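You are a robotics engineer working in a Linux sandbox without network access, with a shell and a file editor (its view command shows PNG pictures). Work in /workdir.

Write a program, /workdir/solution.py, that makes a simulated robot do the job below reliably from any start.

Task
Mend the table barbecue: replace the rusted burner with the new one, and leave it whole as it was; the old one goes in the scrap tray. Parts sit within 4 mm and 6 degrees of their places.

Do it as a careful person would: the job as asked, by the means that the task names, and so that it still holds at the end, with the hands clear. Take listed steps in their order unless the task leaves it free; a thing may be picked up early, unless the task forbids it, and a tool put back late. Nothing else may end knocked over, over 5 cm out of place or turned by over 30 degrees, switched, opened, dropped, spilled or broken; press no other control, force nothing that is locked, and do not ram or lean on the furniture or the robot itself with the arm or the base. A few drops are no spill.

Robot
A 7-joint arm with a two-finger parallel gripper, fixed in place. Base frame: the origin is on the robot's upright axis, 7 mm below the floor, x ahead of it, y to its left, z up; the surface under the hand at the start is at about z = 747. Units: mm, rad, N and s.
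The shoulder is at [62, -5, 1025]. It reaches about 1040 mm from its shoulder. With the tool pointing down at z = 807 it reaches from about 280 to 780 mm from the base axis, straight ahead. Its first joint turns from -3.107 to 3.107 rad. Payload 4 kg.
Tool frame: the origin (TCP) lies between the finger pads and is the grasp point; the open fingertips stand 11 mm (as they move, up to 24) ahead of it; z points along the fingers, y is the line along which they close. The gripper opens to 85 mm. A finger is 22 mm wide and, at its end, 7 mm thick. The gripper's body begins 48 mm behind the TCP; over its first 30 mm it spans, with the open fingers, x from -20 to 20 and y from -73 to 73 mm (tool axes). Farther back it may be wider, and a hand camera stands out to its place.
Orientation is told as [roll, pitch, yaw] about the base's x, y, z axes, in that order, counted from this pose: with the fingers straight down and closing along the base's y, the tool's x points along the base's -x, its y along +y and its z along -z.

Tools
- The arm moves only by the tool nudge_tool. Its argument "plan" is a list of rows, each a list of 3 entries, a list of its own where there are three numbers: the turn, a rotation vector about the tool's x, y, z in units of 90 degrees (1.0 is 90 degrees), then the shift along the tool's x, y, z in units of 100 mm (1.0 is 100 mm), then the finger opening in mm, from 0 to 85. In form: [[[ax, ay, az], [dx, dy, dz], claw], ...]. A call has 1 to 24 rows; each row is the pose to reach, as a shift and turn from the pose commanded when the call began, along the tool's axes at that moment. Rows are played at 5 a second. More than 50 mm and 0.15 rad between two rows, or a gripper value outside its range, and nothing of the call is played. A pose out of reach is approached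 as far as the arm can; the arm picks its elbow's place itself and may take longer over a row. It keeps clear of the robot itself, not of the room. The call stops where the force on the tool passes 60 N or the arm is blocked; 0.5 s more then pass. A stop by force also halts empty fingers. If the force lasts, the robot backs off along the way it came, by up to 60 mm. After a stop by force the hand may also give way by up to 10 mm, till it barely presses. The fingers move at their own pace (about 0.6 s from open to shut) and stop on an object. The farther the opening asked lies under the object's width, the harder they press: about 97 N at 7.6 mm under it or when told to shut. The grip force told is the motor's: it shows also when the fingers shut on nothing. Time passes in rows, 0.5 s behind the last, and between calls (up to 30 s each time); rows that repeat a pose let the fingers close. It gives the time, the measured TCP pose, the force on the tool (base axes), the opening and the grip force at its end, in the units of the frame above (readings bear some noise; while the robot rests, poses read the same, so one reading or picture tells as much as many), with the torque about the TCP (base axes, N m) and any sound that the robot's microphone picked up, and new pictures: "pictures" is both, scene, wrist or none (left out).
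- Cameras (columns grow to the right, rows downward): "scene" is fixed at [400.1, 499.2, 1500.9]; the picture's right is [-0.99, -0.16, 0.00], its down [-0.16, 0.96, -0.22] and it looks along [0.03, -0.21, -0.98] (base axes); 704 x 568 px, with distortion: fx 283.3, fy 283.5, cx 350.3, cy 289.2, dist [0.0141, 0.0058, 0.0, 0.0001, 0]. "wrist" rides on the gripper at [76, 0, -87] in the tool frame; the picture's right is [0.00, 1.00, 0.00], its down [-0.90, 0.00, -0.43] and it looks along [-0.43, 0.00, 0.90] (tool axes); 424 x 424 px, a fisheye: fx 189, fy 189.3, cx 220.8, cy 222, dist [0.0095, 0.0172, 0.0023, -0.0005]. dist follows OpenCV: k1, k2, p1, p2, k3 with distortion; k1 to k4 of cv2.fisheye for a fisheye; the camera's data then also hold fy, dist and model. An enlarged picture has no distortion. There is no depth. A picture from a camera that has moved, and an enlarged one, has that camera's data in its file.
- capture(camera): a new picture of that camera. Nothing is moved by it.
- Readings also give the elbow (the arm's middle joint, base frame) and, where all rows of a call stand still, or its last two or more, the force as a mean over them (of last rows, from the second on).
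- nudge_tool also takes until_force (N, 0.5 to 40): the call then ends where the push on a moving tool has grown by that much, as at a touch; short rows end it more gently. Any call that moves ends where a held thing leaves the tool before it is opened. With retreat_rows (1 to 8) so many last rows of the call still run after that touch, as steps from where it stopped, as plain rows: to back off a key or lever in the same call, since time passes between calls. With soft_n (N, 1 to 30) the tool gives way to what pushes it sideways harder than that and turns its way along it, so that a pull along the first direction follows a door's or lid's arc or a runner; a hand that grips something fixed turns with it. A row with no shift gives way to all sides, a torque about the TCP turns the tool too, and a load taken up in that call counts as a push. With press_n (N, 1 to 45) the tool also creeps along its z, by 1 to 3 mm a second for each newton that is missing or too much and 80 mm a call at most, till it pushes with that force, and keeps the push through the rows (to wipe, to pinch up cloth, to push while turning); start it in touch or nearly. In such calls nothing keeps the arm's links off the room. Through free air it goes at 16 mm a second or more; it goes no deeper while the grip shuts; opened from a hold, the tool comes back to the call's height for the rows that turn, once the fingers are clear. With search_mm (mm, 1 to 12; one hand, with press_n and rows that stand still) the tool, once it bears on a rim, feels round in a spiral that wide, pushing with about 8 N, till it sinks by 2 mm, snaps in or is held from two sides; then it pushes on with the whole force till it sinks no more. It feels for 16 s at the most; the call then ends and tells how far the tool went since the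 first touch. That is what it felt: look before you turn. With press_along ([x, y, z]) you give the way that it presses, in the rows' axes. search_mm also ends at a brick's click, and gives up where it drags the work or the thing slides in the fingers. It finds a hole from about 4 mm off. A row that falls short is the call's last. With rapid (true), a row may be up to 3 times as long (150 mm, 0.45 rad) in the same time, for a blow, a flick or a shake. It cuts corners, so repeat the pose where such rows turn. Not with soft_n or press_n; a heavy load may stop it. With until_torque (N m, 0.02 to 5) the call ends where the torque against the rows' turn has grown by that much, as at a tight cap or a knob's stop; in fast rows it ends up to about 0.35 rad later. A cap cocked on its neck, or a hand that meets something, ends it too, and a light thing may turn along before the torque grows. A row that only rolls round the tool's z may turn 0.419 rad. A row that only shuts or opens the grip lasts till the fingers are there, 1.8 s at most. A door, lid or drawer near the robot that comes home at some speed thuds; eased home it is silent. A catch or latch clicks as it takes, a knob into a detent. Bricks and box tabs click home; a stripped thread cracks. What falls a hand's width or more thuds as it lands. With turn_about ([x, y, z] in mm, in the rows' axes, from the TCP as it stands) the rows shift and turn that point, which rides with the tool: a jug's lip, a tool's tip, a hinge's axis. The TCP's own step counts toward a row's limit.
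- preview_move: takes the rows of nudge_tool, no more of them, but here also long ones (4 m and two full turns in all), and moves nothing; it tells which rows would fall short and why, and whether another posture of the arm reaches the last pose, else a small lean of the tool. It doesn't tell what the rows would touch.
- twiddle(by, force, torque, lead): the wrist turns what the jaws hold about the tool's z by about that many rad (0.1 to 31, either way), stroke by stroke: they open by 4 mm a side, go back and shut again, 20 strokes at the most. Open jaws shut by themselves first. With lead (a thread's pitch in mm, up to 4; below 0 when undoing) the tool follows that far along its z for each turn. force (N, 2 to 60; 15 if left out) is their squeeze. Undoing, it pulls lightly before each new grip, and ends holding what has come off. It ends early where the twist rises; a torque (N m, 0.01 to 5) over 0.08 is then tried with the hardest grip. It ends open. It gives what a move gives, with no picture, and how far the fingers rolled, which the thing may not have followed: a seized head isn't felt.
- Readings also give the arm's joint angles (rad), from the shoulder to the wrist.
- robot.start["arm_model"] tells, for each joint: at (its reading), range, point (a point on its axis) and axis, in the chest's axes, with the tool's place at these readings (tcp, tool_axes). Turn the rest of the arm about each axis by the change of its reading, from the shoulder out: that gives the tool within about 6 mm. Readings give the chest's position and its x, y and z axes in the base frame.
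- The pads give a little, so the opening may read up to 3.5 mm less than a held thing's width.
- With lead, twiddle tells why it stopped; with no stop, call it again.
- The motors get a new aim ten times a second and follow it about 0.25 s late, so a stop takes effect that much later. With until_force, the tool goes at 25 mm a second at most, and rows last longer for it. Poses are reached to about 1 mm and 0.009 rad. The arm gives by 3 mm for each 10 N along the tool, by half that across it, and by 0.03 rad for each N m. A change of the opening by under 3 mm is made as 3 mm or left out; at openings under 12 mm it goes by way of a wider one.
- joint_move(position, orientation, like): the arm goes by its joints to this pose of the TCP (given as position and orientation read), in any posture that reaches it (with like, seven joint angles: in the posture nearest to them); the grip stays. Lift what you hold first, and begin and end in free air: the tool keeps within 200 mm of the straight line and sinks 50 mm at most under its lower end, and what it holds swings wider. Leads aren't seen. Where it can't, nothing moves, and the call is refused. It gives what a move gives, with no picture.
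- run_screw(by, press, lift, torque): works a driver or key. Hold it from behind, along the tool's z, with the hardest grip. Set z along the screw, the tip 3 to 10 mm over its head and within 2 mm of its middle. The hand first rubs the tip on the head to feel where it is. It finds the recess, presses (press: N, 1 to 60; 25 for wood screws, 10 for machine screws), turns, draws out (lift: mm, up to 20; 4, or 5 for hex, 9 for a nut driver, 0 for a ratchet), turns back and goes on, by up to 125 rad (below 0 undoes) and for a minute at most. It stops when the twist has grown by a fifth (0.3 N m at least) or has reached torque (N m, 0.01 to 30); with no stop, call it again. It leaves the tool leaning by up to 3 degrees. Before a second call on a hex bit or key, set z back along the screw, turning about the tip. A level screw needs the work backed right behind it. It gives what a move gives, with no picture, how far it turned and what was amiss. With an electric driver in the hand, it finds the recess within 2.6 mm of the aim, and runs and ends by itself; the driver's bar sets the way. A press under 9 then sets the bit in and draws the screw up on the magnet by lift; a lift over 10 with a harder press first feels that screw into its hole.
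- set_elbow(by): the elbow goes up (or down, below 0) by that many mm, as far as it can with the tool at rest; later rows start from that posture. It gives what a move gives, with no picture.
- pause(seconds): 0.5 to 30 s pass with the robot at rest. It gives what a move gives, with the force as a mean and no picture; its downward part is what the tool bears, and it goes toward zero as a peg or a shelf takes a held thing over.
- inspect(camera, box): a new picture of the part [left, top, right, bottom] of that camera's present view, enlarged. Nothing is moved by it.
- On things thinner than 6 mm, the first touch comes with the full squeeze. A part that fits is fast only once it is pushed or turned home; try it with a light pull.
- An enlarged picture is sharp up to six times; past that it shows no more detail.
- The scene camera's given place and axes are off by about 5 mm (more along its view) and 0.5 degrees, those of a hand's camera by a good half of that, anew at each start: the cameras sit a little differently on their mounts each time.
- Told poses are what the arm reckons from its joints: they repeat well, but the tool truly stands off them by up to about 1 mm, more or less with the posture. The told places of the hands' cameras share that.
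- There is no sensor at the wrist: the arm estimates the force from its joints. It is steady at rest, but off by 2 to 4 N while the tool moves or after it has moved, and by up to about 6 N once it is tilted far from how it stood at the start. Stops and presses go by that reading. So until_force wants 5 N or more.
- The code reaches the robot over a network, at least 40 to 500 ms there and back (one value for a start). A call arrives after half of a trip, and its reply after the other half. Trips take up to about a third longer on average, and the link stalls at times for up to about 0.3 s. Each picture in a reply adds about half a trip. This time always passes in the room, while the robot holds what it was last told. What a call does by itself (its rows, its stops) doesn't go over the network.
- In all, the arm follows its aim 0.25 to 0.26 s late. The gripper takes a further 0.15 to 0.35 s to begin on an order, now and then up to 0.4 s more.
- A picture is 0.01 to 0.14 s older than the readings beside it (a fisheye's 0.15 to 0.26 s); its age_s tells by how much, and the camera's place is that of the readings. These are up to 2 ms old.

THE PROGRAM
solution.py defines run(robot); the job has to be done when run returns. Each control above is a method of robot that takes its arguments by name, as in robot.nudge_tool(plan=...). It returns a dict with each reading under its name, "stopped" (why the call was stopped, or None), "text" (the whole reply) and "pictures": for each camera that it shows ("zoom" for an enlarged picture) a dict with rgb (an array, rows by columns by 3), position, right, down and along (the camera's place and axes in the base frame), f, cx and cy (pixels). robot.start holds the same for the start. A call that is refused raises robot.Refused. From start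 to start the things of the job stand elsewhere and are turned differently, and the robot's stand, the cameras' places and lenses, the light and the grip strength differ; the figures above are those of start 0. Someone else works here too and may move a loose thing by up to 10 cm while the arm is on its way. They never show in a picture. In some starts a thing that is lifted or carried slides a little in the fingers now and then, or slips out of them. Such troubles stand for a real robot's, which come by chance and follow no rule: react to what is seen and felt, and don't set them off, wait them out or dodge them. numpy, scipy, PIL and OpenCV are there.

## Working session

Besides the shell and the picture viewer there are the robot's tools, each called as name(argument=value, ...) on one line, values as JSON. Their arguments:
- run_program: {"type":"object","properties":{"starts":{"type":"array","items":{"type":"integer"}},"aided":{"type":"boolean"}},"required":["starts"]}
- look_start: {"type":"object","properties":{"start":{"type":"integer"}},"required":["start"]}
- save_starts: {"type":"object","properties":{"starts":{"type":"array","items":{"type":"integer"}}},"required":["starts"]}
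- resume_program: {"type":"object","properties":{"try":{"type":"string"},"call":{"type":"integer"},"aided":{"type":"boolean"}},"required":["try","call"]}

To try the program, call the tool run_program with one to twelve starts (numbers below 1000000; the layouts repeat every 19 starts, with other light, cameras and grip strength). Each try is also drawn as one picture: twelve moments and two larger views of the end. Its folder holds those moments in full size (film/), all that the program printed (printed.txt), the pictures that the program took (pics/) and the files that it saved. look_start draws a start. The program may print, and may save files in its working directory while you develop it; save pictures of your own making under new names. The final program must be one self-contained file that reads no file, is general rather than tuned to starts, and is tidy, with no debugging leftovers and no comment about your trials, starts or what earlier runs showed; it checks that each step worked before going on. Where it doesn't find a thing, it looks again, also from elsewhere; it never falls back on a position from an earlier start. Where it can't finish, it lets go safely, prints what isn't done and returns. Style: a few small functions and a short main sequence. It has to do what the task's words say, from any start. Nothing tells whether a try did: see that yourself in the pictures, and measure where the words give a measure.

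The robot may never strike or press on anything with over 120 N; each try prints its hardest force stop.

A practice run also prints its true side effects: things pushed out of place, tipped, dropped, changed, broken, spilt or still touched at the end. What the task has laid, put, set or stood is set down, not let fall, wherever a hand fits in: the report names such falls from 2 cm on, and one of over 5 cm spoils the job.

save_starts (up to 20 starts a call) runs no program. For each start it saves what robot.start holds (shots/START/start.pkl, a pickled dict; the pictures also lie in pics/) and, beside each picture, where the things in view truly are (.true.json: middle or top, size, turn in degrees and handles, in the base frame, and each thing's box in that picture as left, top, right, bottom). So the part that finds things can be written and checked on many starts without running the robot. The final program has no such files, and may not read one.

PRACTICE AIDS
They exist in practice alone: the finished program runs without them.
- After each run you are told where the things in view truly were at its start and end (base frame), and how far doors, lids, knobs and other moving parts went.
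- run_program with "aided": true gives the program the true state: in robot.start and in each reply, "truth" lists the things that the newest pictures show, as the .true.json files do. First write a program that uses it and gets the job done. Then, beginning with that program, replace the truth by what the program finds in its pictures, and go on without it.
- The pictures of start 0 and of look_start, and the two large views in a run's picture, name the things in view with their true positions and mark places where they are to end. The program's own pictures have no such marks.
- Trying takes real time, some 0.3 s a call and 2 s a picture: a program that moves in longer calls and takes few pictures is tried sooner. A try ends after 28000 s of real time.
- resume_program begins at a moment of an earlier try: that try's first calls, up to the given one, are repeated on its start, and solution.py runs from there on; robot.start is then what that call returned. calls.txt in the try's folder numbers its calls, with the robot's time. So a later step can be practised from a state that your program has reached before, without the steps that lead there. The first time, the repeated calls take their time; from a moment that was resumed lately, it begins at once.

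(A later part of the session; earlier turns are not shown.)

View /tmp/a.png

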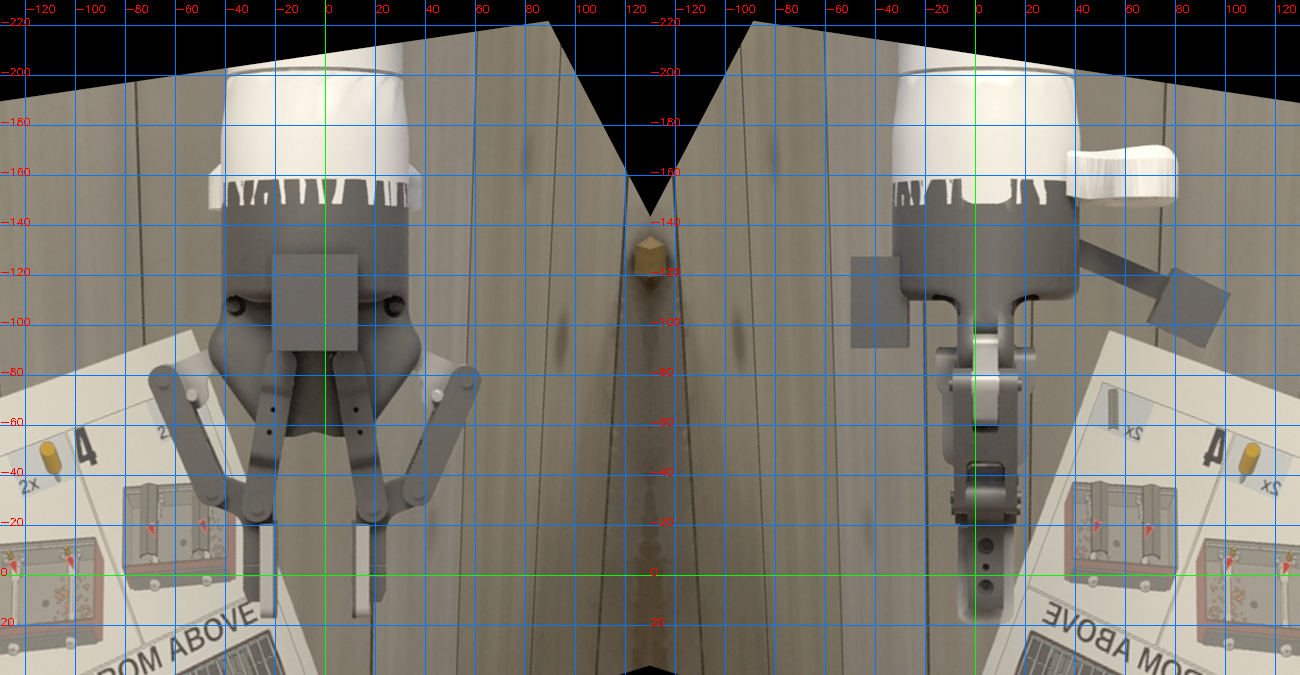

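```bash
cd /workdir && ls && ls dev runs && cat dev/aided.py
```

```text
dev
pics
runs
shots
solution.py
start0
dev:
aided.py
lib0.py
lib1.py
m1.py
m2.py
meas.py
mont.py
q10.json
vis.py

runs:
002_start10
003_start10
004_start10
005_start10
006_start10
007_start10
008_start10
009_start10
010_start10
011_start10
012_start10
013_start10
import numpy as np, cv2
from scipy.spatial.transform import Rotation as Rot
DOWN=np.diag([-1.,1,-1]); UP=np.array([0,0,1.]); AXIS=np.array([60.,0,0])
def turn(v): return Rot.from_rotvec(v).as_matrix()
def wrap(a): return (a+np.pi)%(2*np.pi)-np.pi
def bearing(p): return np.arctan2(p[1],p[0]-60)
def tips(w): return np.sqrt(57.15**2-(w/2-6)**2)-33
def hand(heading,lean=(0,0,0)): return turn(lean)@turn([0,0,heading+np.pi])@DOWN
class Arm:
    def __init__(s,robot):
        s.robot=robot; s.read(robot.start); s.p=s.at.copy(); s.R=s.axes.copy(); s.claw=85.
        s.lean=np.zeros(3); h=np.arctan2(s.R[1,0],s.R[0,0]); j=robot.start['joint angles'][6]+bearing(s.p); s.heading=j+wrap(h-j)
    def read(s,r):
        s.last=r; s.at=np.array(r['position'],float); s.axes=Rot.from_euler('xyz',r['orientation']).as_matrix()@DOWN
    def move(s,p=None,heading=None,lean=None,claw=None,step=40,**kw):
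        p=s.p.copy() if p is None else np.array(p,float)
        if heading is None: heading=s.heading
        elif abs(wrap(heading-s.heading))>.5: heading=bearing(p)+wrap(heading-bearing(p))
        else: heading=s.heading+wrap(heading-s.heading)
        lean=s.lean if lean is None else np.array(lean,float)
        if claw is not None: s.claw=float(claw)
        a=np.r_[s.p,s.heading,s.lean]; b=np.r_[p,heading,lean]
        n=int(max(np.linalg.norm((b-a)[:3])/step,np.linalg.norm((b-a)[3:])/.12))+1
        way=np.linspace(a,b,n+1)
        for i in range(0,n,24):
            part=way[i+1:i+25]
            rows=[[list(Rot.from_matrix(s.R.T@hand(w[3],w[4:])).as_rotvec()/(np.pi/2)),list(s.R.T@(w[:3]-s.p)/100),s.claw] for w in part]
            s.read(s.robot.nudge_tool(plan=rows,pictures='none',**kw))
            w=part[-1]
            if s.last['stopped']:
                d=(b-a)[:3]; k=np.clip((s.at-a[:3])@d/(d@d+1e-9),0,1); w=a+k*(b-a)
            s.p,s.heading,s.lean=w[:3].copy(),w[3],w[4:].copy(); s.R=hand(w[3],w[4:])
            if np.linalg.norm(s.last['contact_force'])<4.5:
                s.p+=.4*(s.at-s.p); s.R=s.R@turn(.3*Rot.from_matrix(s.R.T@s.axes).as_rotvec())
            if s.last['stopped']:
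                if 'changed by as much' not in s.last['stopped']: print('STOP',s.last['t'],s.last['stopped'])
                return False
        return True
    def grip(s,w):
        s.move(claw=w); return s.last['opening']
def run(robot):
    a=Arm(robot)
    T=robot.start['truth']; g=[np.array(t['centre']) for t in T if t['name']=='wire grate']; G=[t for t in T if t['name']=='wire grate'][0]
    s=G['size'][1]/261; c=(g[0]+g[1])/2; d=g[1]-g[0]; yaw=np.arctan2(d[1],d[0]); yaw=(np.radians(G['yaw'])+yaw)/2
    TB=c+[0,0,15.6*s]; RB=turn([0,0,yaw]); h=yaw+np.pi/2
    B=lambda x,y,z,dz=0:TB+RB@[x,y,z]*s+[0,0,dz]
    def things(name):
        return [t for t in robot.capture(camera='wrist')['truth'] if t['name']==name]
    def near(name,p):
        ts=things(name)
        return min(ts,key=lambda t:np.linalg.norm(t['centre']-p)) if ts else None
    def log(tag,name=None):
        l=a.last; x=''
        if name:
            t=near(name,a.at)
            if t: x=f"inhand {(a.axes.T@(t['centre']-a.at)).round(0)} tilt {t['tilt']} B {(RB.T@(t['centre']-TB)/s).round(0)}"
        print(tag,l['t'],(RB.T@(a.at-TB)/s).round(1),'F',(RB.T@l['contact_force']).round(0),'o',l['opening'],'S' if l['stopped'] else '',x)
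    def take(p,hd,w,tag,name,lean=(0,0,0)):
        z=hand(hd,lean)[:,2]
        a.move(p-z*35,hd,lean,claw=w); a.move(p,step=8,until_force=10); a.grip(0); log('took '+tag,name)
    def put(p,w,tag,name):
        z=a.R[:,2]
        a.move(p-z*12,step=15,until_force=12); log('over '+tag,name); a.move(p+z*.5,step=4,until_force=7); log('put '+tag); a.grip(w); a.move(a.p-z*35,step=15)
    def carry(p,z,hd=None,lean=None):
        if a.p[2]<z: a.move([*a.p[:2],z],step=20)
        a.move([*p[:2],z],hd,lean,step=30)
    zg=tips(29)-8; zt=tips(56*s)-8; zb=24-8
    carry(B(90,0,0),max(a.p[2],TB[2]+140),h)
    take(B(90,0,-11.4,zg),h,40*s,'grate','wire grate'); carry(B(-88,0,0),B(0,0,50)[2]); put(B(-88,0,1.6,zg),40*s,'grate','wire grate')
    carry(B(90,0,0),B(0,0,55)[2]); take(B(90,0,-46.3,zt),h,70*s,'tent','flame tent'); carry(B(-100,0,0),B(0,0,45)[2]); put(B(-100,0,2,zt),66*s,'tent','flame tent')
    carry(B(90,92,0),B(0,0,65)[2]); 
    tip=np.array([4,0,32+18*s]); pp=B(90,96,-84)
    take(pp-hand(h)@tip,h,23,'pin','burner pin'); a.move(a.p+[0,0,22],step=4)
    opts=[]
    for sy in(-1,1):
        out=RB@[1,sy,0]/2**.5; lean=np.cross(UP,out)*np.radians(23); hd=np.arctan2(-out[1],-out[0]); R=hand(hd,lean)
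        p=B(170.5,125.1*sy,-13.4)-R@tip; opts.append((abs(np.linalg.norm(p-R[:,2]*310-[60,0,1025])-480),p,hd,lean))
    print([round(o[0]) for o in opts]); _,pk,hd,lean=min(opts,key=lambda o:o[0])
    carry(pk-hand(hd,lean)[:,2]*40,B(0,0,80)[2],hd,lean); put(pk,23,'pin','burner pin'); log('parked','burner pin')
    carry(B(90,-8,0),B(0,0,80)[2],h,[0,0,0]); take(B(90,-8,-68.6,zb),h,36,'old','rusted burner')
    a.move(B(90,12,-68.3,zb),step=4,until_force=20); log('slid'); a.move(B(90,12,-50,zb),step=6,until_force=10); a.move(B(90,1,-36,zb),step=6,until_force=10); log('free','rusted burner')
    carry(B(200,0,0),B(0,0,45)[2]); carry(B(300,0,0),B(0,0,45)[2]); 
    t=things('scrap tray')[0]; th=np.radians(t['yaw']+90); th=h+wrap(2*(th-h))/2; p=np.array([*t['centre'][:2],t['foot_top_z'][0]+4+9.5*s+zb]); print('tray',t)
    carry(p,a.p[2],th); put(p,36,'old','rusted burner')
    carry(B(280,0,0),B(0,0,70)[2]); t=near('burner',B(280,0,-120)); print('new',t['centre'],t['yaw'],(RB.T@(t['centre']-TB)/s).round(0)); th=np.radians(t['yaw']+90)
    carry(t['centre'],B(0,0,70)[2],th); t=near('burner',B(280,0,-120)); print('new',t['centre'],t['yaw']); th=np.radians(t['yaw']+90)
    take(t['centre']+UP*(zb+.5),th,36,'new','burner'); print(a.last['joint angles'])
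    carry(a.p,B(0,0,45)[2]); carry(B(90,0,0),B(0,0,45)[2],h); a.move(B(90,0,-36,zb),step=15,until_force=10); log('in','burner')
    a.move(B(90,11,-50,zb),step=6,until_force=10); a.move(B(90,11,-68.6,zb),step=4,until_force=7); log('down')
    a.move(B(90,-8.6,-68.4,zb),step=4,until_force=12); log('on','burner'); a.grip(36); a.move(a.p+UP*40,step=15)
    carry(pk-hand(hd,lean)[:,2]*40,B(0,0,80)[2]); a.move(None,hd,lean); log('see','burner pin'); take(pk,hd,26,'pin','burner pin',lean)
    a.move(a.p-a.R[:,2]*30,step=10); carry(pp-hand(h)@tip,B(0,0,80)[2],h,[0,0,0]); a.move(pp-hand(h)@tip+UP*22,step=15); log('above','burner pin')
    a.move(pp-hand(h)@tip-UP*4,step=3,until_force=25); log('pinned','burner pin'); a.grip(23); a.move(a.p+UP*40,step=15)
    carry(B(-100,0,0),B(0,0,70)[2]); t=near('flame tent',B(-100,0,12)); take(np.array([*t['centre'][:2],t['foot_top_z'][0]+zt]),h,66*s,'tent','flame tent')
    carry(B(90,0,0),B(0,0,45)[2]); put(B(90,0,-46.3,zt),70*s,'tent','flame tent')
    carry(B(-88,0,0),B(0,0,55)[2]); take(B(-88,0,1.6,zg),h,40*s,'grate','wire grate'); carry(B(90,0,0),B(0,0,50)[2]); put(B(90,0,-11.4,zg),40*s,'grate','wire grate')
    a.move(B(60,-30,150))
    for t in robot.capture(camera='wrist')['truth']:
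        if 'size' in t and 'centre' in t: print('END',t['name'],(RB.T@(t['centre']-TB)/s).round(0),t['tilt'],round(np.degrees(wrap(np.radians(t['yaw'])-yaw))))
```

```bash
cd /workdir && cat dev/vis.py && cat dev/meas.py && cat dev/mont.py && ls shots/3 shots/3/pics && cat shots/3/pics/*scene.true.json
```

```text
import json,glob,numpy as np,cv2
from PIL import Image
def load(f):
    f=f.replace('.png','')
    c=json.load(open(f+'.json')); c={k:(np.array(v,float) if isinstance(v,list) else v) for k,v in c.items()}
    c['rgb']=np.array(Image.open(f+'.png').convert('RGB')); c['name']=f
    return c
def project(c,P):
    d=np.asarray(P,float)-c['position']; x,y,z=d@c['right'],d@c['down'],d@c['along']
    if c.get('model')=='fisheye':
        r=np.hypot(x,y)+1e-9; t=np.arctan2(r,z); k=c['dist']; td=t*(1+k[0]*t**2+k[1]*t**4+k[2]*t**6+k[3]*t**8)
        x,y=x/r*td,y/r*td
    else:
        x,y=x/z,y/z
        if 'dist' in c:
            k=c['dist']; r2=x*x+y*y; g=1+k[0]*r2+k[1]*r2**2; x,y=x*g,y*g
    return np.stack([c['cx']+c['f']*x,c['cy']+c.get('fy',c['f'])*y],-1)
def ray(c,u,v):
    d=c['right']*(u-c['cx'])/c['f']+c['down']*(v-c['cy'])/c['f']+c['along']; return d/np.linalg.norm(d)
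def tri(obs):
    A=np.zeros((3,3));b=np.zeros(3)
    for c,u,v in obs:
        d=ray(c,u,v);M=np.eye(3)-np.outer(d,d);A+=M;b+=M@c['position']
    p=np.linalg.solve(A,b); return p.round(1),[np.round(project(c,p)-[u,v],1).tolist() for c,u,v in obs]
def at(c,u,v,z):
    d=ray(c,u,v); return (c['position']+d*(z-c['position'][2])/d[2]).round(1)
import sys; sys.path.insert(0,'dev')
from vis import *
from scipy.optimize import least_squares
from scipy.spatial.transform import Rotation as Rot
from scipy.ndimage import map_coordinates
def corr(c,e):
    M=np.stack([c['right'],c['down'],c['along']],1); N=M@Rot.from_rotvec(e[3:]*1e-3).as_matrix()
    return dict(c,position=c['position']+M@e[:3],right=N[:,0],down=N[:,1],along=N[:,2])
def chans(c):
    if 'ch' not in c:
        a=cv2.GaussianBlur(c['rgb'].astype(np.float32),(0,0),0.8)
        c['ch']={'red':(a[...,0]-a[...,1]),'lum':a.mean(2)}
    return c['ch']
def frame(q): 
    c,s=np.cos(q['yaw']*1e-3),np.sin(q['yaw']*1e-3); return np.array([[c,-s,0],[s,c,0],[0,0,1]]),np.array([q['x'],q['y'],q['z']])
def fit(C,model,q,free,widths=(3,2,1.2,0.8),prior={}):
    names=[k for k in q if k in free]
    E=lambda q:np.array([q[f'e{i}'] for i in range(6)])
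    def pts(q):
        R,t=frame(q);S=model(q)
        A=np.array([s[0] for s in S],float);B=np.array([s[1] for s in S],float)
        return A@R.T+t,B@R.T+t,np.array([s[2] for s in S],float)@R.T,S
    for w in widths:
        A,B,N,S=pts(q);obs=[]
        for c0 in C:
            c=corr(c0,E(q));ch=chans(c0);O=[]
            for i,s in enumerate(S):
                n=max(3,int(np.linalg.norm(A[i]-B[i])/3));t=(np.arange(n)+.5)/n
                P=A[i]+t[:,None]*(B[i]-A[i]);z=(P-c['position'])@c['along']
                uv=project(c,P);T=project(c,P+(B[i]-A[i])*1e-3)-uv;T/=np.linalg.norm(T,axis=1)[:,None];nn=np.stack([-T[:,1],T[:,0]],1)
                nn*=np.sign(((project(c,P+N[i]*.1)-uv)*nn).sum(1))[:,None]
                sc=c['f']/z; ok=(z>30)&(uv.min(1)>8)&(uv.max(1)<415)
                if len(s)>4: ok&=s[4](c,P)
                for j in np.where(ok)[0]:
                    r=np.arange(-int(w*sc[j])-3,int(w*sc[j])+4)
                    g=uv[j]+r[:,None,None]*nn[j]+np.arange(-2,3)[None,:,None]*T[j]
                    pr=map_coordinates(ch[s[3]],[g[...,1],g[...,0]],order=1,mode='nearest').mean(1);d=np.gradient(pr)
                    k=np.argmax(d[1:-1])+1
                    if d[k]<3 or k in(1,len(d)-2):continue
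                    o=r[k]+.5*(d[k-1]-d[k+1])/(d[k-1]-2*d[k]+d[k+1]-1e-9)
                    O.append([i,t[j],*(uv[j]+o*nn[j]),*nn[j],sc[j]])
            obs.append(np.array(O).reshape(-1,7))
        def res(x,per=False):
            qq=dict(q,**dict(zip(names,x)));A,B,_,_=pts(qq);out=[]
            for c0,O in zip(C,obs):
                i=O[:,0].astype(int);uv=project(corr(c0,E(qq)),A[i]+O[:,1:2]*(B[i]-A[i]))
                out.append(((uv-O[:,2:4])*O[:,4:6]).sum(1)/O[:,6])
            if per: return out
            return np.concatenate(out+[[(qq[k]-v)/sd*.2 for k,(v,sd) in prior.items()]])
        r=least_squares(res,[q[k] for k in names],loss='cauchy',f_scale=w/4,diff_step=None,max_nfev=15)
        q=dict(q,**dict(zip(names,r.x)))
    print('n',[len(o) for o in obs],'med',[round(float(np.median(abs(o))),2) if len(o) else None for o in res(r.x,True)])
    return q
def draw(C,model,q,out,cols=4,k=1.2):
    R,t=frame(q);ims=[]
    for c0 in C:
        c=corr(c0,np.array([q[f'e{i}'] for i in range(6)]));im=cv2.resize(c['rgb'],None,fx=k,fy=k,interpolation=cv2.INTER_CUBIC)
        for s in model(q):
            P=np.linspace(s[0],s[1],30)@R.T+t;ok=(P-c['position'])@c['along']>20
            uv=(project(c,P[ok])+.5)*k-.5
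            if len(uv)>1: cv2.polylines(im,[np.int32(np.clip(uv,-3000,3000)*16)],False,(0,255,0),1,cv2.LINE_AA,4)
        ims.append(im)
    while len(ims)%cols: ims.append(ims[0]*0)
    Image.fromarray(np.vstack([np.hstack(ims[i:i+cols]) for i in range(0,len(ims),cols)])).save(out)
import sys
from PIL import Image, ImageDraw
out,cols,scale=sys.argv[1],int(sys.argv[2]),float(sys.argv[3]); fs=sys.argv[4:]
ims=[Image.open(f).convert('RGB') for f in fs]
ims=[i.resize((int(i.width*scale),int(i.height*scale)),Image.LANCZOS) for i in ims]
w=max(i.width for i in ims);h=max(i.height for i in ims)
W=Image.new('RGB',(w*cols,h*((len(ims)+cols-1)//cols)))
for j,(im,f) in enumerate(zip(ims,fs)):
    ImageDraw.Draw(im).text((2,2),'/'.join(f.split('/')[-3:]).replace('/pics',''),fill=(255,255,0)); W.paste(im,(w*(j%cols),h*(j//cols)))
W.save(out)
shots/3:
pics
start.pkl

shots/3/pics:
000_scene.json
000_scene.png
000_scene.true.json
000_wrist.json
000_wrist.png
000_wrist.true.json
{"time_s": 0.0, "things": [{"name": "burner", "centre": [496.0, 405.0, 754.0], "size": [26.0, 237.0, 19.0], "yaw": 129.0, "tilt": 0, "foot_top_z": [744.0, 764.0], "box": [313, 318, 380, 349]}, {"name": "flame tent", "centre": [241.0, 642.0, 839.0], "size": [57.0, 244.0, 22.0], "yaw": -49.0, "tilt": 0, "foot_top_z": [828.0, 850.0], "box": [367, 405, 468, 484]}, {"name": "flame tent", "centre": [361.0, 506.0, 839.0], "size": [57.0, 244.0, 22.0], "yaw": -49.0, "tilt": 0, "foot_top_z": [828.0, 850.0], "box": [337, 343, 425, 401]}, {"name": "wire grate", "centre": [241.0, 642.0, 859.0], "size": [174.0, 264.0, 13.0], "yaw": -49.0, "tilt": 0, "foot_top_z": [852.0, 865.0], "box": [353, 380, 494, 526]}, {"name": "wire grate", "centre": [361.0, 506.0, 859.0], "size": [174.0, 264.0, 13.0], "yaw": -49.0, "tilt": 0, "foot_top_z":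 [852.0, 865.0], "box": [325, 321, 443, 427]}, {"name": "scrap", "top": [562.0, 267.0, 748.0], "size": [104.0, 288.0], "yaw": -39.0}, {"name": "second barbecue dial", "centre": [241.0, 400.0, 806.0], "handles": [[240.0, 399.0, 806.0]], "moves": "turns", "axis": [-0.75, -0.66, 0.0], "pivot": [248.0, 406.0, 806.0], "now": 0.0, "shut_open": [0.0, 90.0], "box": [426, 343, 432, 352]}, {"name": "table barbecue", "centre": [296.0, 570.0, 809.0], "size": [369.0, 289.0, 130.0], "yaw": -49.0, "tilt": 0, "foot_top_z": [744.0, 875.0], "box": [321, 318, 501, 533]}, {"name": "first barbecue dial", "centre": [121.0, 536.0, 806.0], "handles": [[120.0, 535.0, 806.0]], "moves": "turns", "axis": [-0.75, -0.66, 0.0], "pivot": [128.0, 542.0, 806.0], "now": 0.0, "shut_open": [0.0, 90.0], "box": [464, 403, 473, 415]}]}
```

```bash
cd /workdir && python3 dev/mont.py pics/a.png 4 0.7 shots/{0,1,2,3,4,5,6,7,8,9,11,12}/pics/000_scene.png && python3 dev/mont.py pics/b.png 5 0.9 shots/{0,1,2,3,4,5,6,7,8,9,10,11,12,13,14,15,16,17,18}/pics/000_wrist.png; ls runs/012_start10 runs/012_start10/pics; cat dev/m2.py; cat dev/q10.json
```

```text
runs/012_start10:
calls.txt
film
film.png
pics
printed.txt
solution.py

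runs/012_start10/pics:
000_scene.json
000_scene.png
000_wrist.json
000_wrist.png
008_wrist.json
008_wrist.png
013_wrist.json
013_wrist.png
024_wrist.json
024_wrist.png
029_wrist.json
029_wrist.png
041_wrist.json
041_wrist.png
047_wrist.json
047_wrist.png
052_wrist.json
052_wrist.png
060_wrist.json
060_wrist.png
065_wrist.json
065_wrist.png
071_wrist.json
071_wrist.png
075_wrist.json
075_wrist.png
082_wrist.json
082_wrist.png
085_wrist.json
085_wrist.png
089_wrist.json
089_wrist.png
097_wrist.json
097_wrist.png
102_wrist.json
102_wrist.png
109_wrist.json
109_wrist.png
114_wrist.json
114_wrist.png
120_wrist.json
120_wrist.png
122_wrist.json
122_wrist.png
128_wrist.json
128_wrist.png
132_wrist.json
132_wrist.png
137_wrist.json
137_wrist.png
147_wrist.json
147_wrist.png
152_wrist.json
152_wrist.png
157_wrist.json
157_wrist.png
from meas import *
q=json.load(open('dev/q10.json')); e=np.array([q[f'e{i}'] for i in range(6)]); R,t=frame(q)
def L(f):
    c=corr(load(f),e); c['position']=R.T@(c['position']-t)
    for k in('right','down','along'): c[k]=R.T@c[k]
    return c
C={int(f[-12:-9]):L(f) for f in glob.glob('runs/008_start10/pics/*zoom.png')}
D={int(f[-12:-9]):L(f) for f in glob.glob('runs/005_start10/pics/*zoom.png')}
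def m(i,x,y,col,row): return (C[i],(x-487*col+.5)/1.15-.5,(y-487*row+.5)/1.15-.5)
def n(i,x,y,col,row): return (D[i],(x-508*col+.5)/1.2-.5,(y-508*row+.5)/1.2-.5)
if __name__=='__main__':
  print('pin top',tri([m(50,300,757,0,1),n(31,1267,781,2,1),n(33,1772,691,3,1),n(37,787,1186,1,2)]))
  print('shelf front L',tri([n(31,1339,654,2,1),n(33,1875,557,3,1),n(37,853,1245,1,2)]))
  print('bracket L back wall outer front',tri([n(31,1421,824,2,1),n(33,1994,765,3,1),n(37,710,1418,1,2),m(50,247,894,0,1)]))
  print('bracket L back wall inner front',tri([n(31,1405,824,2,1),n(33,1972,765,3,1),n(37,710,1396,1,2),m(50,247,881,0,1)]))
  print('bracket L back end outer front',tri([n(31,1416,877,2,1),n(33,1984,853,3,1),n(37,598,1416,1,2)]))
  print('cradle L',tri([n(30,829,942,1,1),n(39,1061,1240,2,2)]),'R',tri([n(30,703,941,1,1),n(39,1057,1061,2,2)]))
  print('tube front',at(*n(30,768,654,1,1),-59),at(*n(30,722,668,1,1),-68.5),at(*n(30,816,668,1,1),-68.5),'nozzle',at(*n(30,745,640,1,1),-68.5),at(*n(30,793,640,1,1),-68.5),at(*n(30,769,621,1,1),-64))
  print('tab shoulder',at(*n(31,1211,604,2,1),-66.2),at(*n(31,1326,604,2,1),-66.2),'neck',at(*n(31,1236,559,2,1),-66.2),at(*n(31,1267,585,2,1),-65))
  print('divider',at(*m(58,1858,562,3,1),-5),at(*m(58,1858,575,3,1),-5))
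{"x": 440.9196290817601, "y": 154.40145079852485, "z": 873, "yaw": -1578.3015641927152, "W": 179.2, "D": 133.82922353831086, "e0": 1.54528800320264, "e1": -0.011952260554691577, "e2": 2.676283439149713, "e3": -2.0920101403364693, "e4": 1.2684811494730077, "e5": -3.602797911286773, "Wo": 182.29918825457017, "Do": 137.39700435939466, "Wi": 177.10665726675643, "Di": 131.71479063499086, "lz": -13.90224112011869, "ly": 123.75636287164531, "by": 106.72525379581494, "bi": 19.25510545819729, "bo": 34.02996482637388, "bz": -46.33039243369526, "bwz": -38.53921302171155, "sw": 17.23585427891255, "sy": 85, "sz": -68.80985707080403, "X0": 89.88133626754288, "ty": 108.48747391452714, "tz": -66.18495643029077, "tw": 13.051081527168838}
```

View /workdir/pics/a.png

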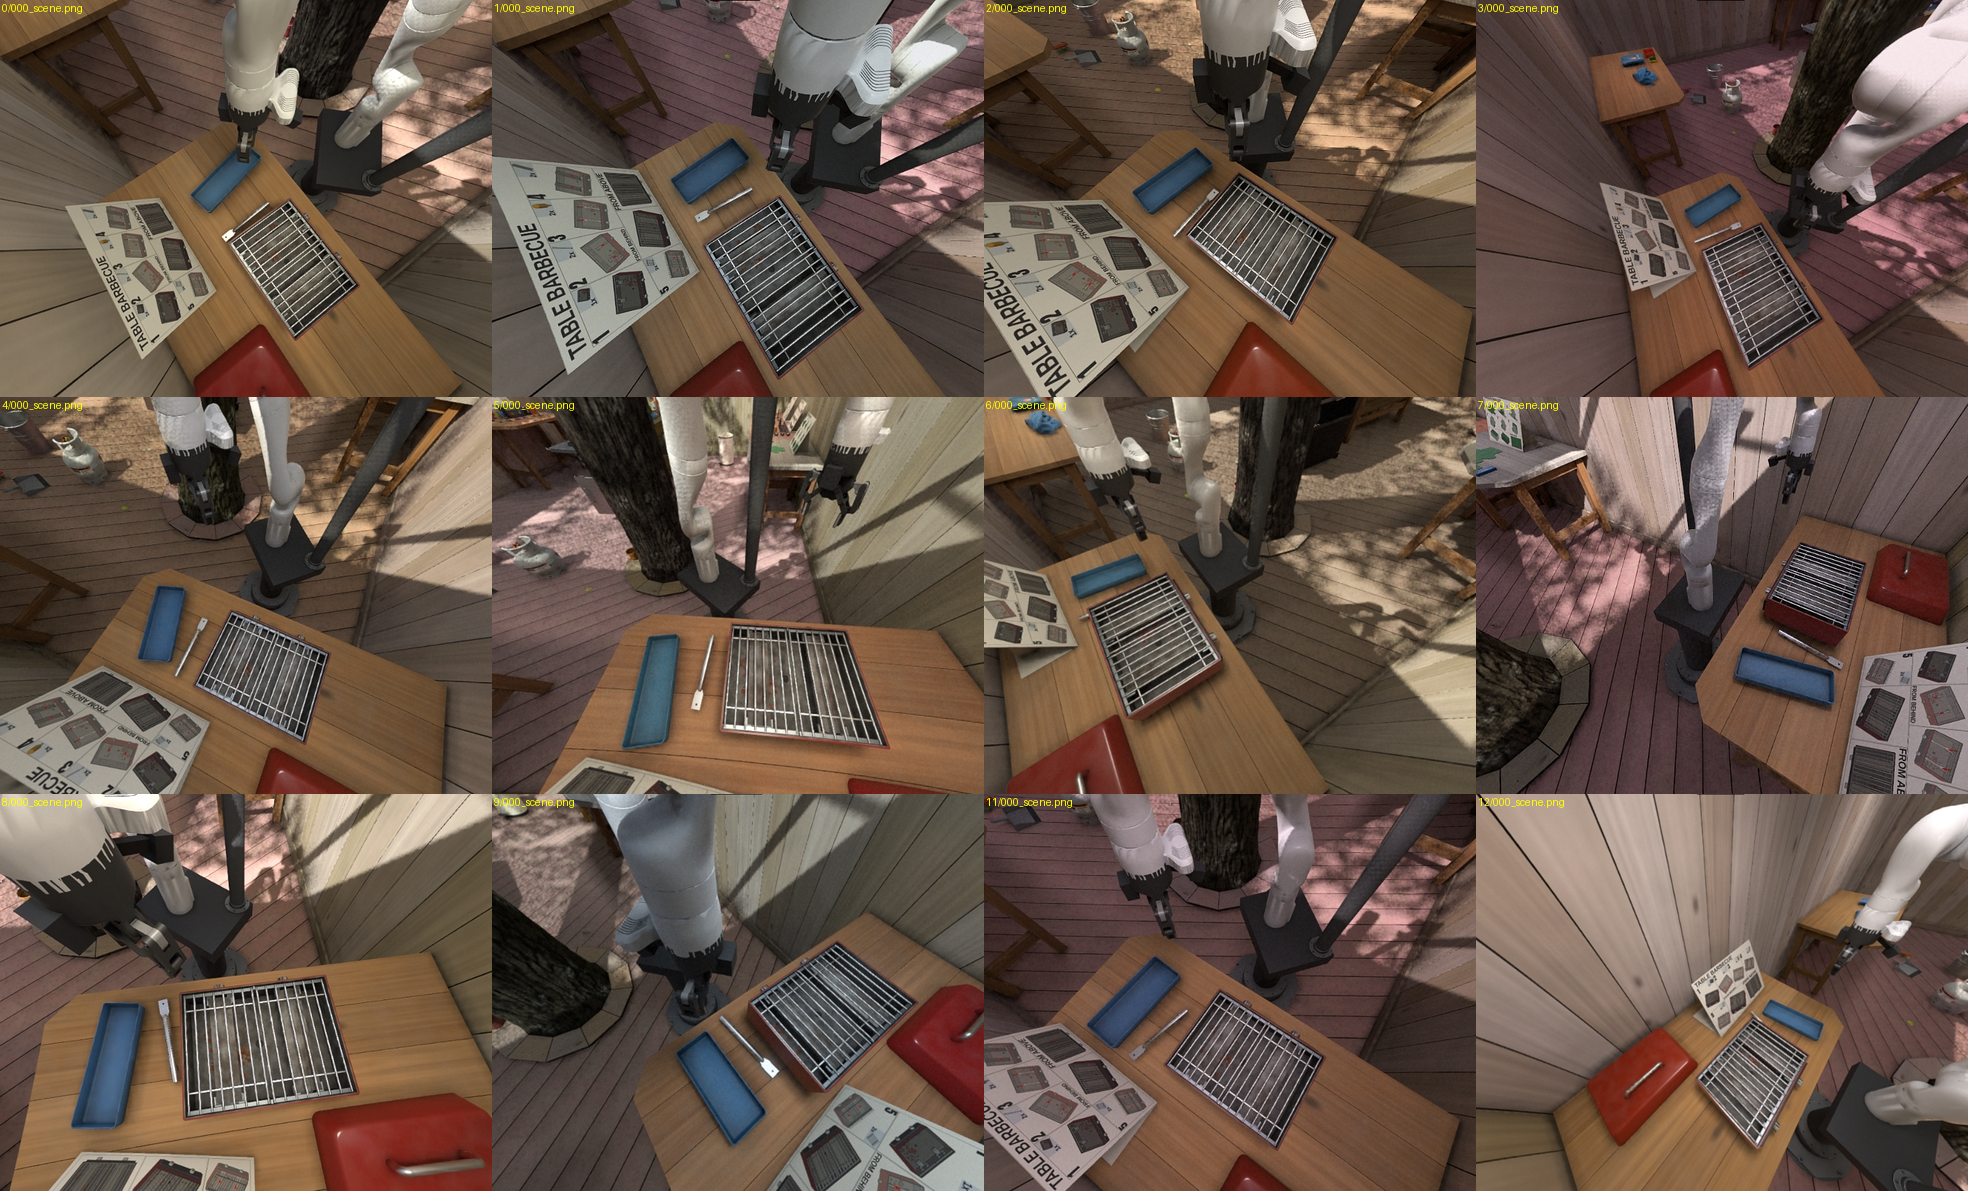

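View /workdir/pics/b.png

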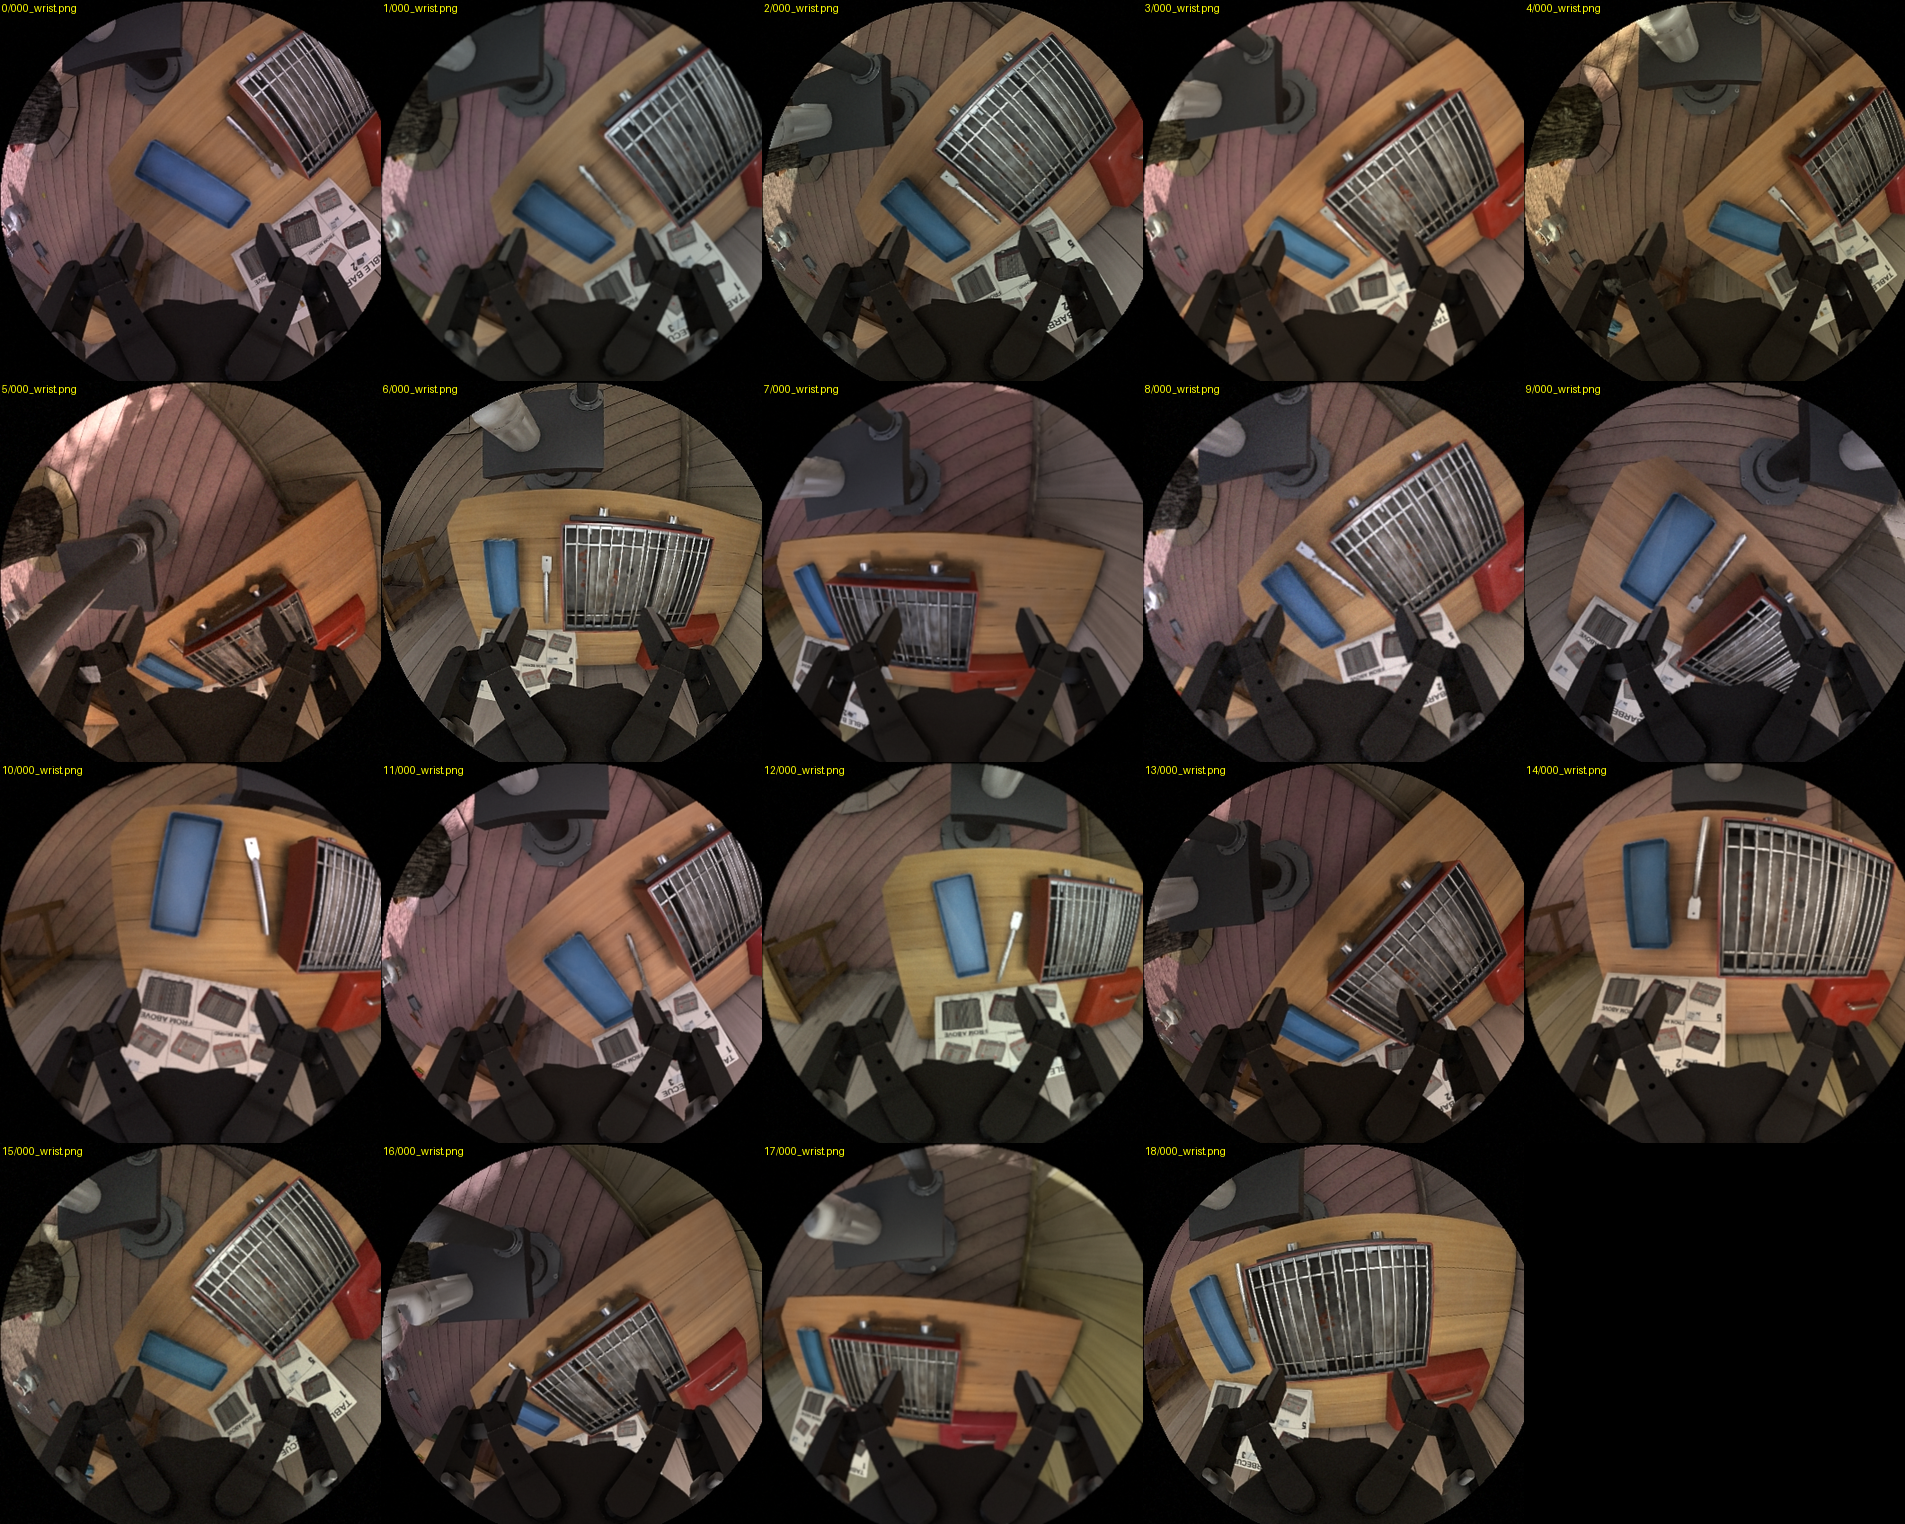

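```bash
cd /workdir && python3 dev/mont.py pics/a.png 5 0.9 $(ls runs/012_start10/pics/*wrist.png | tail -25); cat runs/012_start10/printed.txt | cut -c1-250
```

```text
took grate 12.8 [89.7  0.5  3.8] F [ 1. -0.  2.] o 28.8  inhand [-1.  0. 19.] tilt 0 B [ 90.  -0. -16.]
over grate 18.4 [-87.9   0.4  29.2] F [ 1.  1. -1.] o 28.8  inhand [-1.  1. 20.] tilt 0 B [-87.  -1.   9.]
put grate 20.5 [-87.9   0.7  17. ] F [1. 1. 2.] o 28.8  
took tent 31.8 [ 89.8  -0.2 -33.9] F [0. 1. 1.] o 56.4  inhand [-0.  0.  1.] tilt 0 B [ 90.  -0. -35.]
over tent 37.6 [-100.     0.    24.4] F [ 0.  0. -0.] o 56.4  inhand [-1.  0.  1.] tilt 0 B [-100.   -1.   23.]
put tent 39.9 [-100.7    0.7   16.4] F [-0. -1.  1.] o 56.4 S 
took pin 51.6 [ 89.7  91.4 -34.5] F [0. 2. 2.] o 14.0  inhand [ 4. -0. 28.] tilt 0 B [ 90.  96. -63.]
[227, 160]
over pin 63.1 [190.8 144.8  42.1] F [1. 0. 2.] o 14.0  inhand [ 6. -1. 28.] tilt 23 B [180. 133.  18.]
put pin 65.2 [186.7 141.7  31. ] F [ 1. -0.  3.] o 14.0  
parked 68.2 [196.1 151.6  63.5] F [ 0. -0.  1.] o 22.8  inhand [ 6. -1. 64.] tilt 24 B [176. 129.   6.]
took old 79.7 [ 90.   -7.6 -52.3] F [-0.  1.  2.] o 19.1  inhand [-2. -0. 16.] tilt 0 B [ 90.  -9. -69.]
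slid 81.9 [ 90.3  12.4 -52.2] F [0. 0. 4.] o 19.1  
free 85.1 [ 89.9   0.6 -20. ] F [ 1.  0. -1.] o 19.1  inhand [-1.  0. 17.] tilt 0 B [ 90.  -0. -37.]
tray {'name': 'scrap tray', 'centre': [391.0, -262.0, 762.0], 'size': [114.0, 271.0, 35.0], 'yaw': -101.0, 'tilt': 0, 'foot_top_z': [744.0, 779.0]}
over old 99.8 [416.  -48.5 -86.9] F [1. 1. 0.] o 19.1  inhand [-2.  0. 16.] tilt 0 B [ 416.  -50. -103.]
put old 101.8 [416.5 -48.4 -99.2] F [-1.  2.  1.] o 19.1  
new [412.0, -89.0, 754.0] 104.0 [ 243.  -28. -119.]
new [412.0, -89.0, 754.0] 104.0
took new 119.6 [245.9 -26.2 -67.5] F [-0.  1.  2.] o 0.0  inhand [ 1.  3. 51.] tilt 0 B [ 243.  -28. -119.]
[0.017, 0.545, 0.387, 2.112, -0.4, 0.559, -2.236]
in 133.3 [ 90.   -0.2 -20.1] F [1. 0. 2.] o 0.0  inhand [-28. 153.  98.] tilt 0 B [ 243.  -28. -119.]
down 137.3 [ 90.3  11.1 -52.7] F [1. 1. 3.] o 0.0  
on 139.1 [ 89.5  -8.7 -52.6] F [-0.  1.  3.] o 0.0  inhand [-19. 154.  66.] tilt 0 B [ 243.  -28. -119.]
see 151.7 [198.1 152.7  79.4] F [0. 0. 2.] o 36.1  inhand [ 1. -0. 80.] tilt 24 B [176. 129.   6.]
took pin 157.4 [186.9 141.6  31.4] F [0. 1. 2.] o 14.0  inhand [ 5. -0. 29.] tilt 25 B [176. 130.   6.]
above 167.7 [ 90.3  92.1 -12.3] F [ 1.  0. -0.] o 14.0  inhand [ 5.  0. 29.] tilt 2 B [ 91.  97. -42.]
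pinned 170.8 [ 90.7  94.7 -20. ] F [-0.  0.  0.] o 14.0 S inhand [ 4. -0. 28.] tilt 6 B [ 91.  99. -48.]
took tent 183.7 [-100.2    0.7   16. ] F [ 1. -1.  0.] o 56.4  inhand [-1.  0.  1.] tilt 0 B [-100.    0.   15.]
over tent 191.2 [ 89.4  -0.4 -23.3] F [0. 1. 0.] o 56.4  inhand [-1.  1.  0.] tilt 0 B [ 90.  -1. -24.]
put tent 193.3 [ 89.6  -0.1 -34.1] F [-0. -1. -0.] o 56.4  
took grate 204.8 [-87.9  -0.1  17.5] F [-0.  1.  2.] o 28.8  inhand [ 0.  1. 20.] tilt 0 B [-87.   0.  -3.]
over grate 210.8 [89.5 -0.2 15.9] F [ 0. -0. -3.] o 28.3  inhand [ 1.  1. 19.] tilt 0 B [90.  1. -4.]
put grate 212.9 [89.4  0.2  4.8] F [-1. -1.  0.] o 28.3  
END burner [ 243.  -28. -119.] 0 -166
END flame tent [-89.   0. -35.] 0 0
END flame tent [ 90.  -0. -35.] 0 -1
END wire grate [-89.   0. -16.] 0 0
END wire grate [ 90.   1. -16.] 0 0
END burner pin [-25. 109. -88.] 90 175
END rusted burner [ 416.  -50. -115.] 0 -11
END table barbecue [  0.  -6. -65.] 0 0
END scrap tray [ 416.  -48. -111.] 0 -11
```

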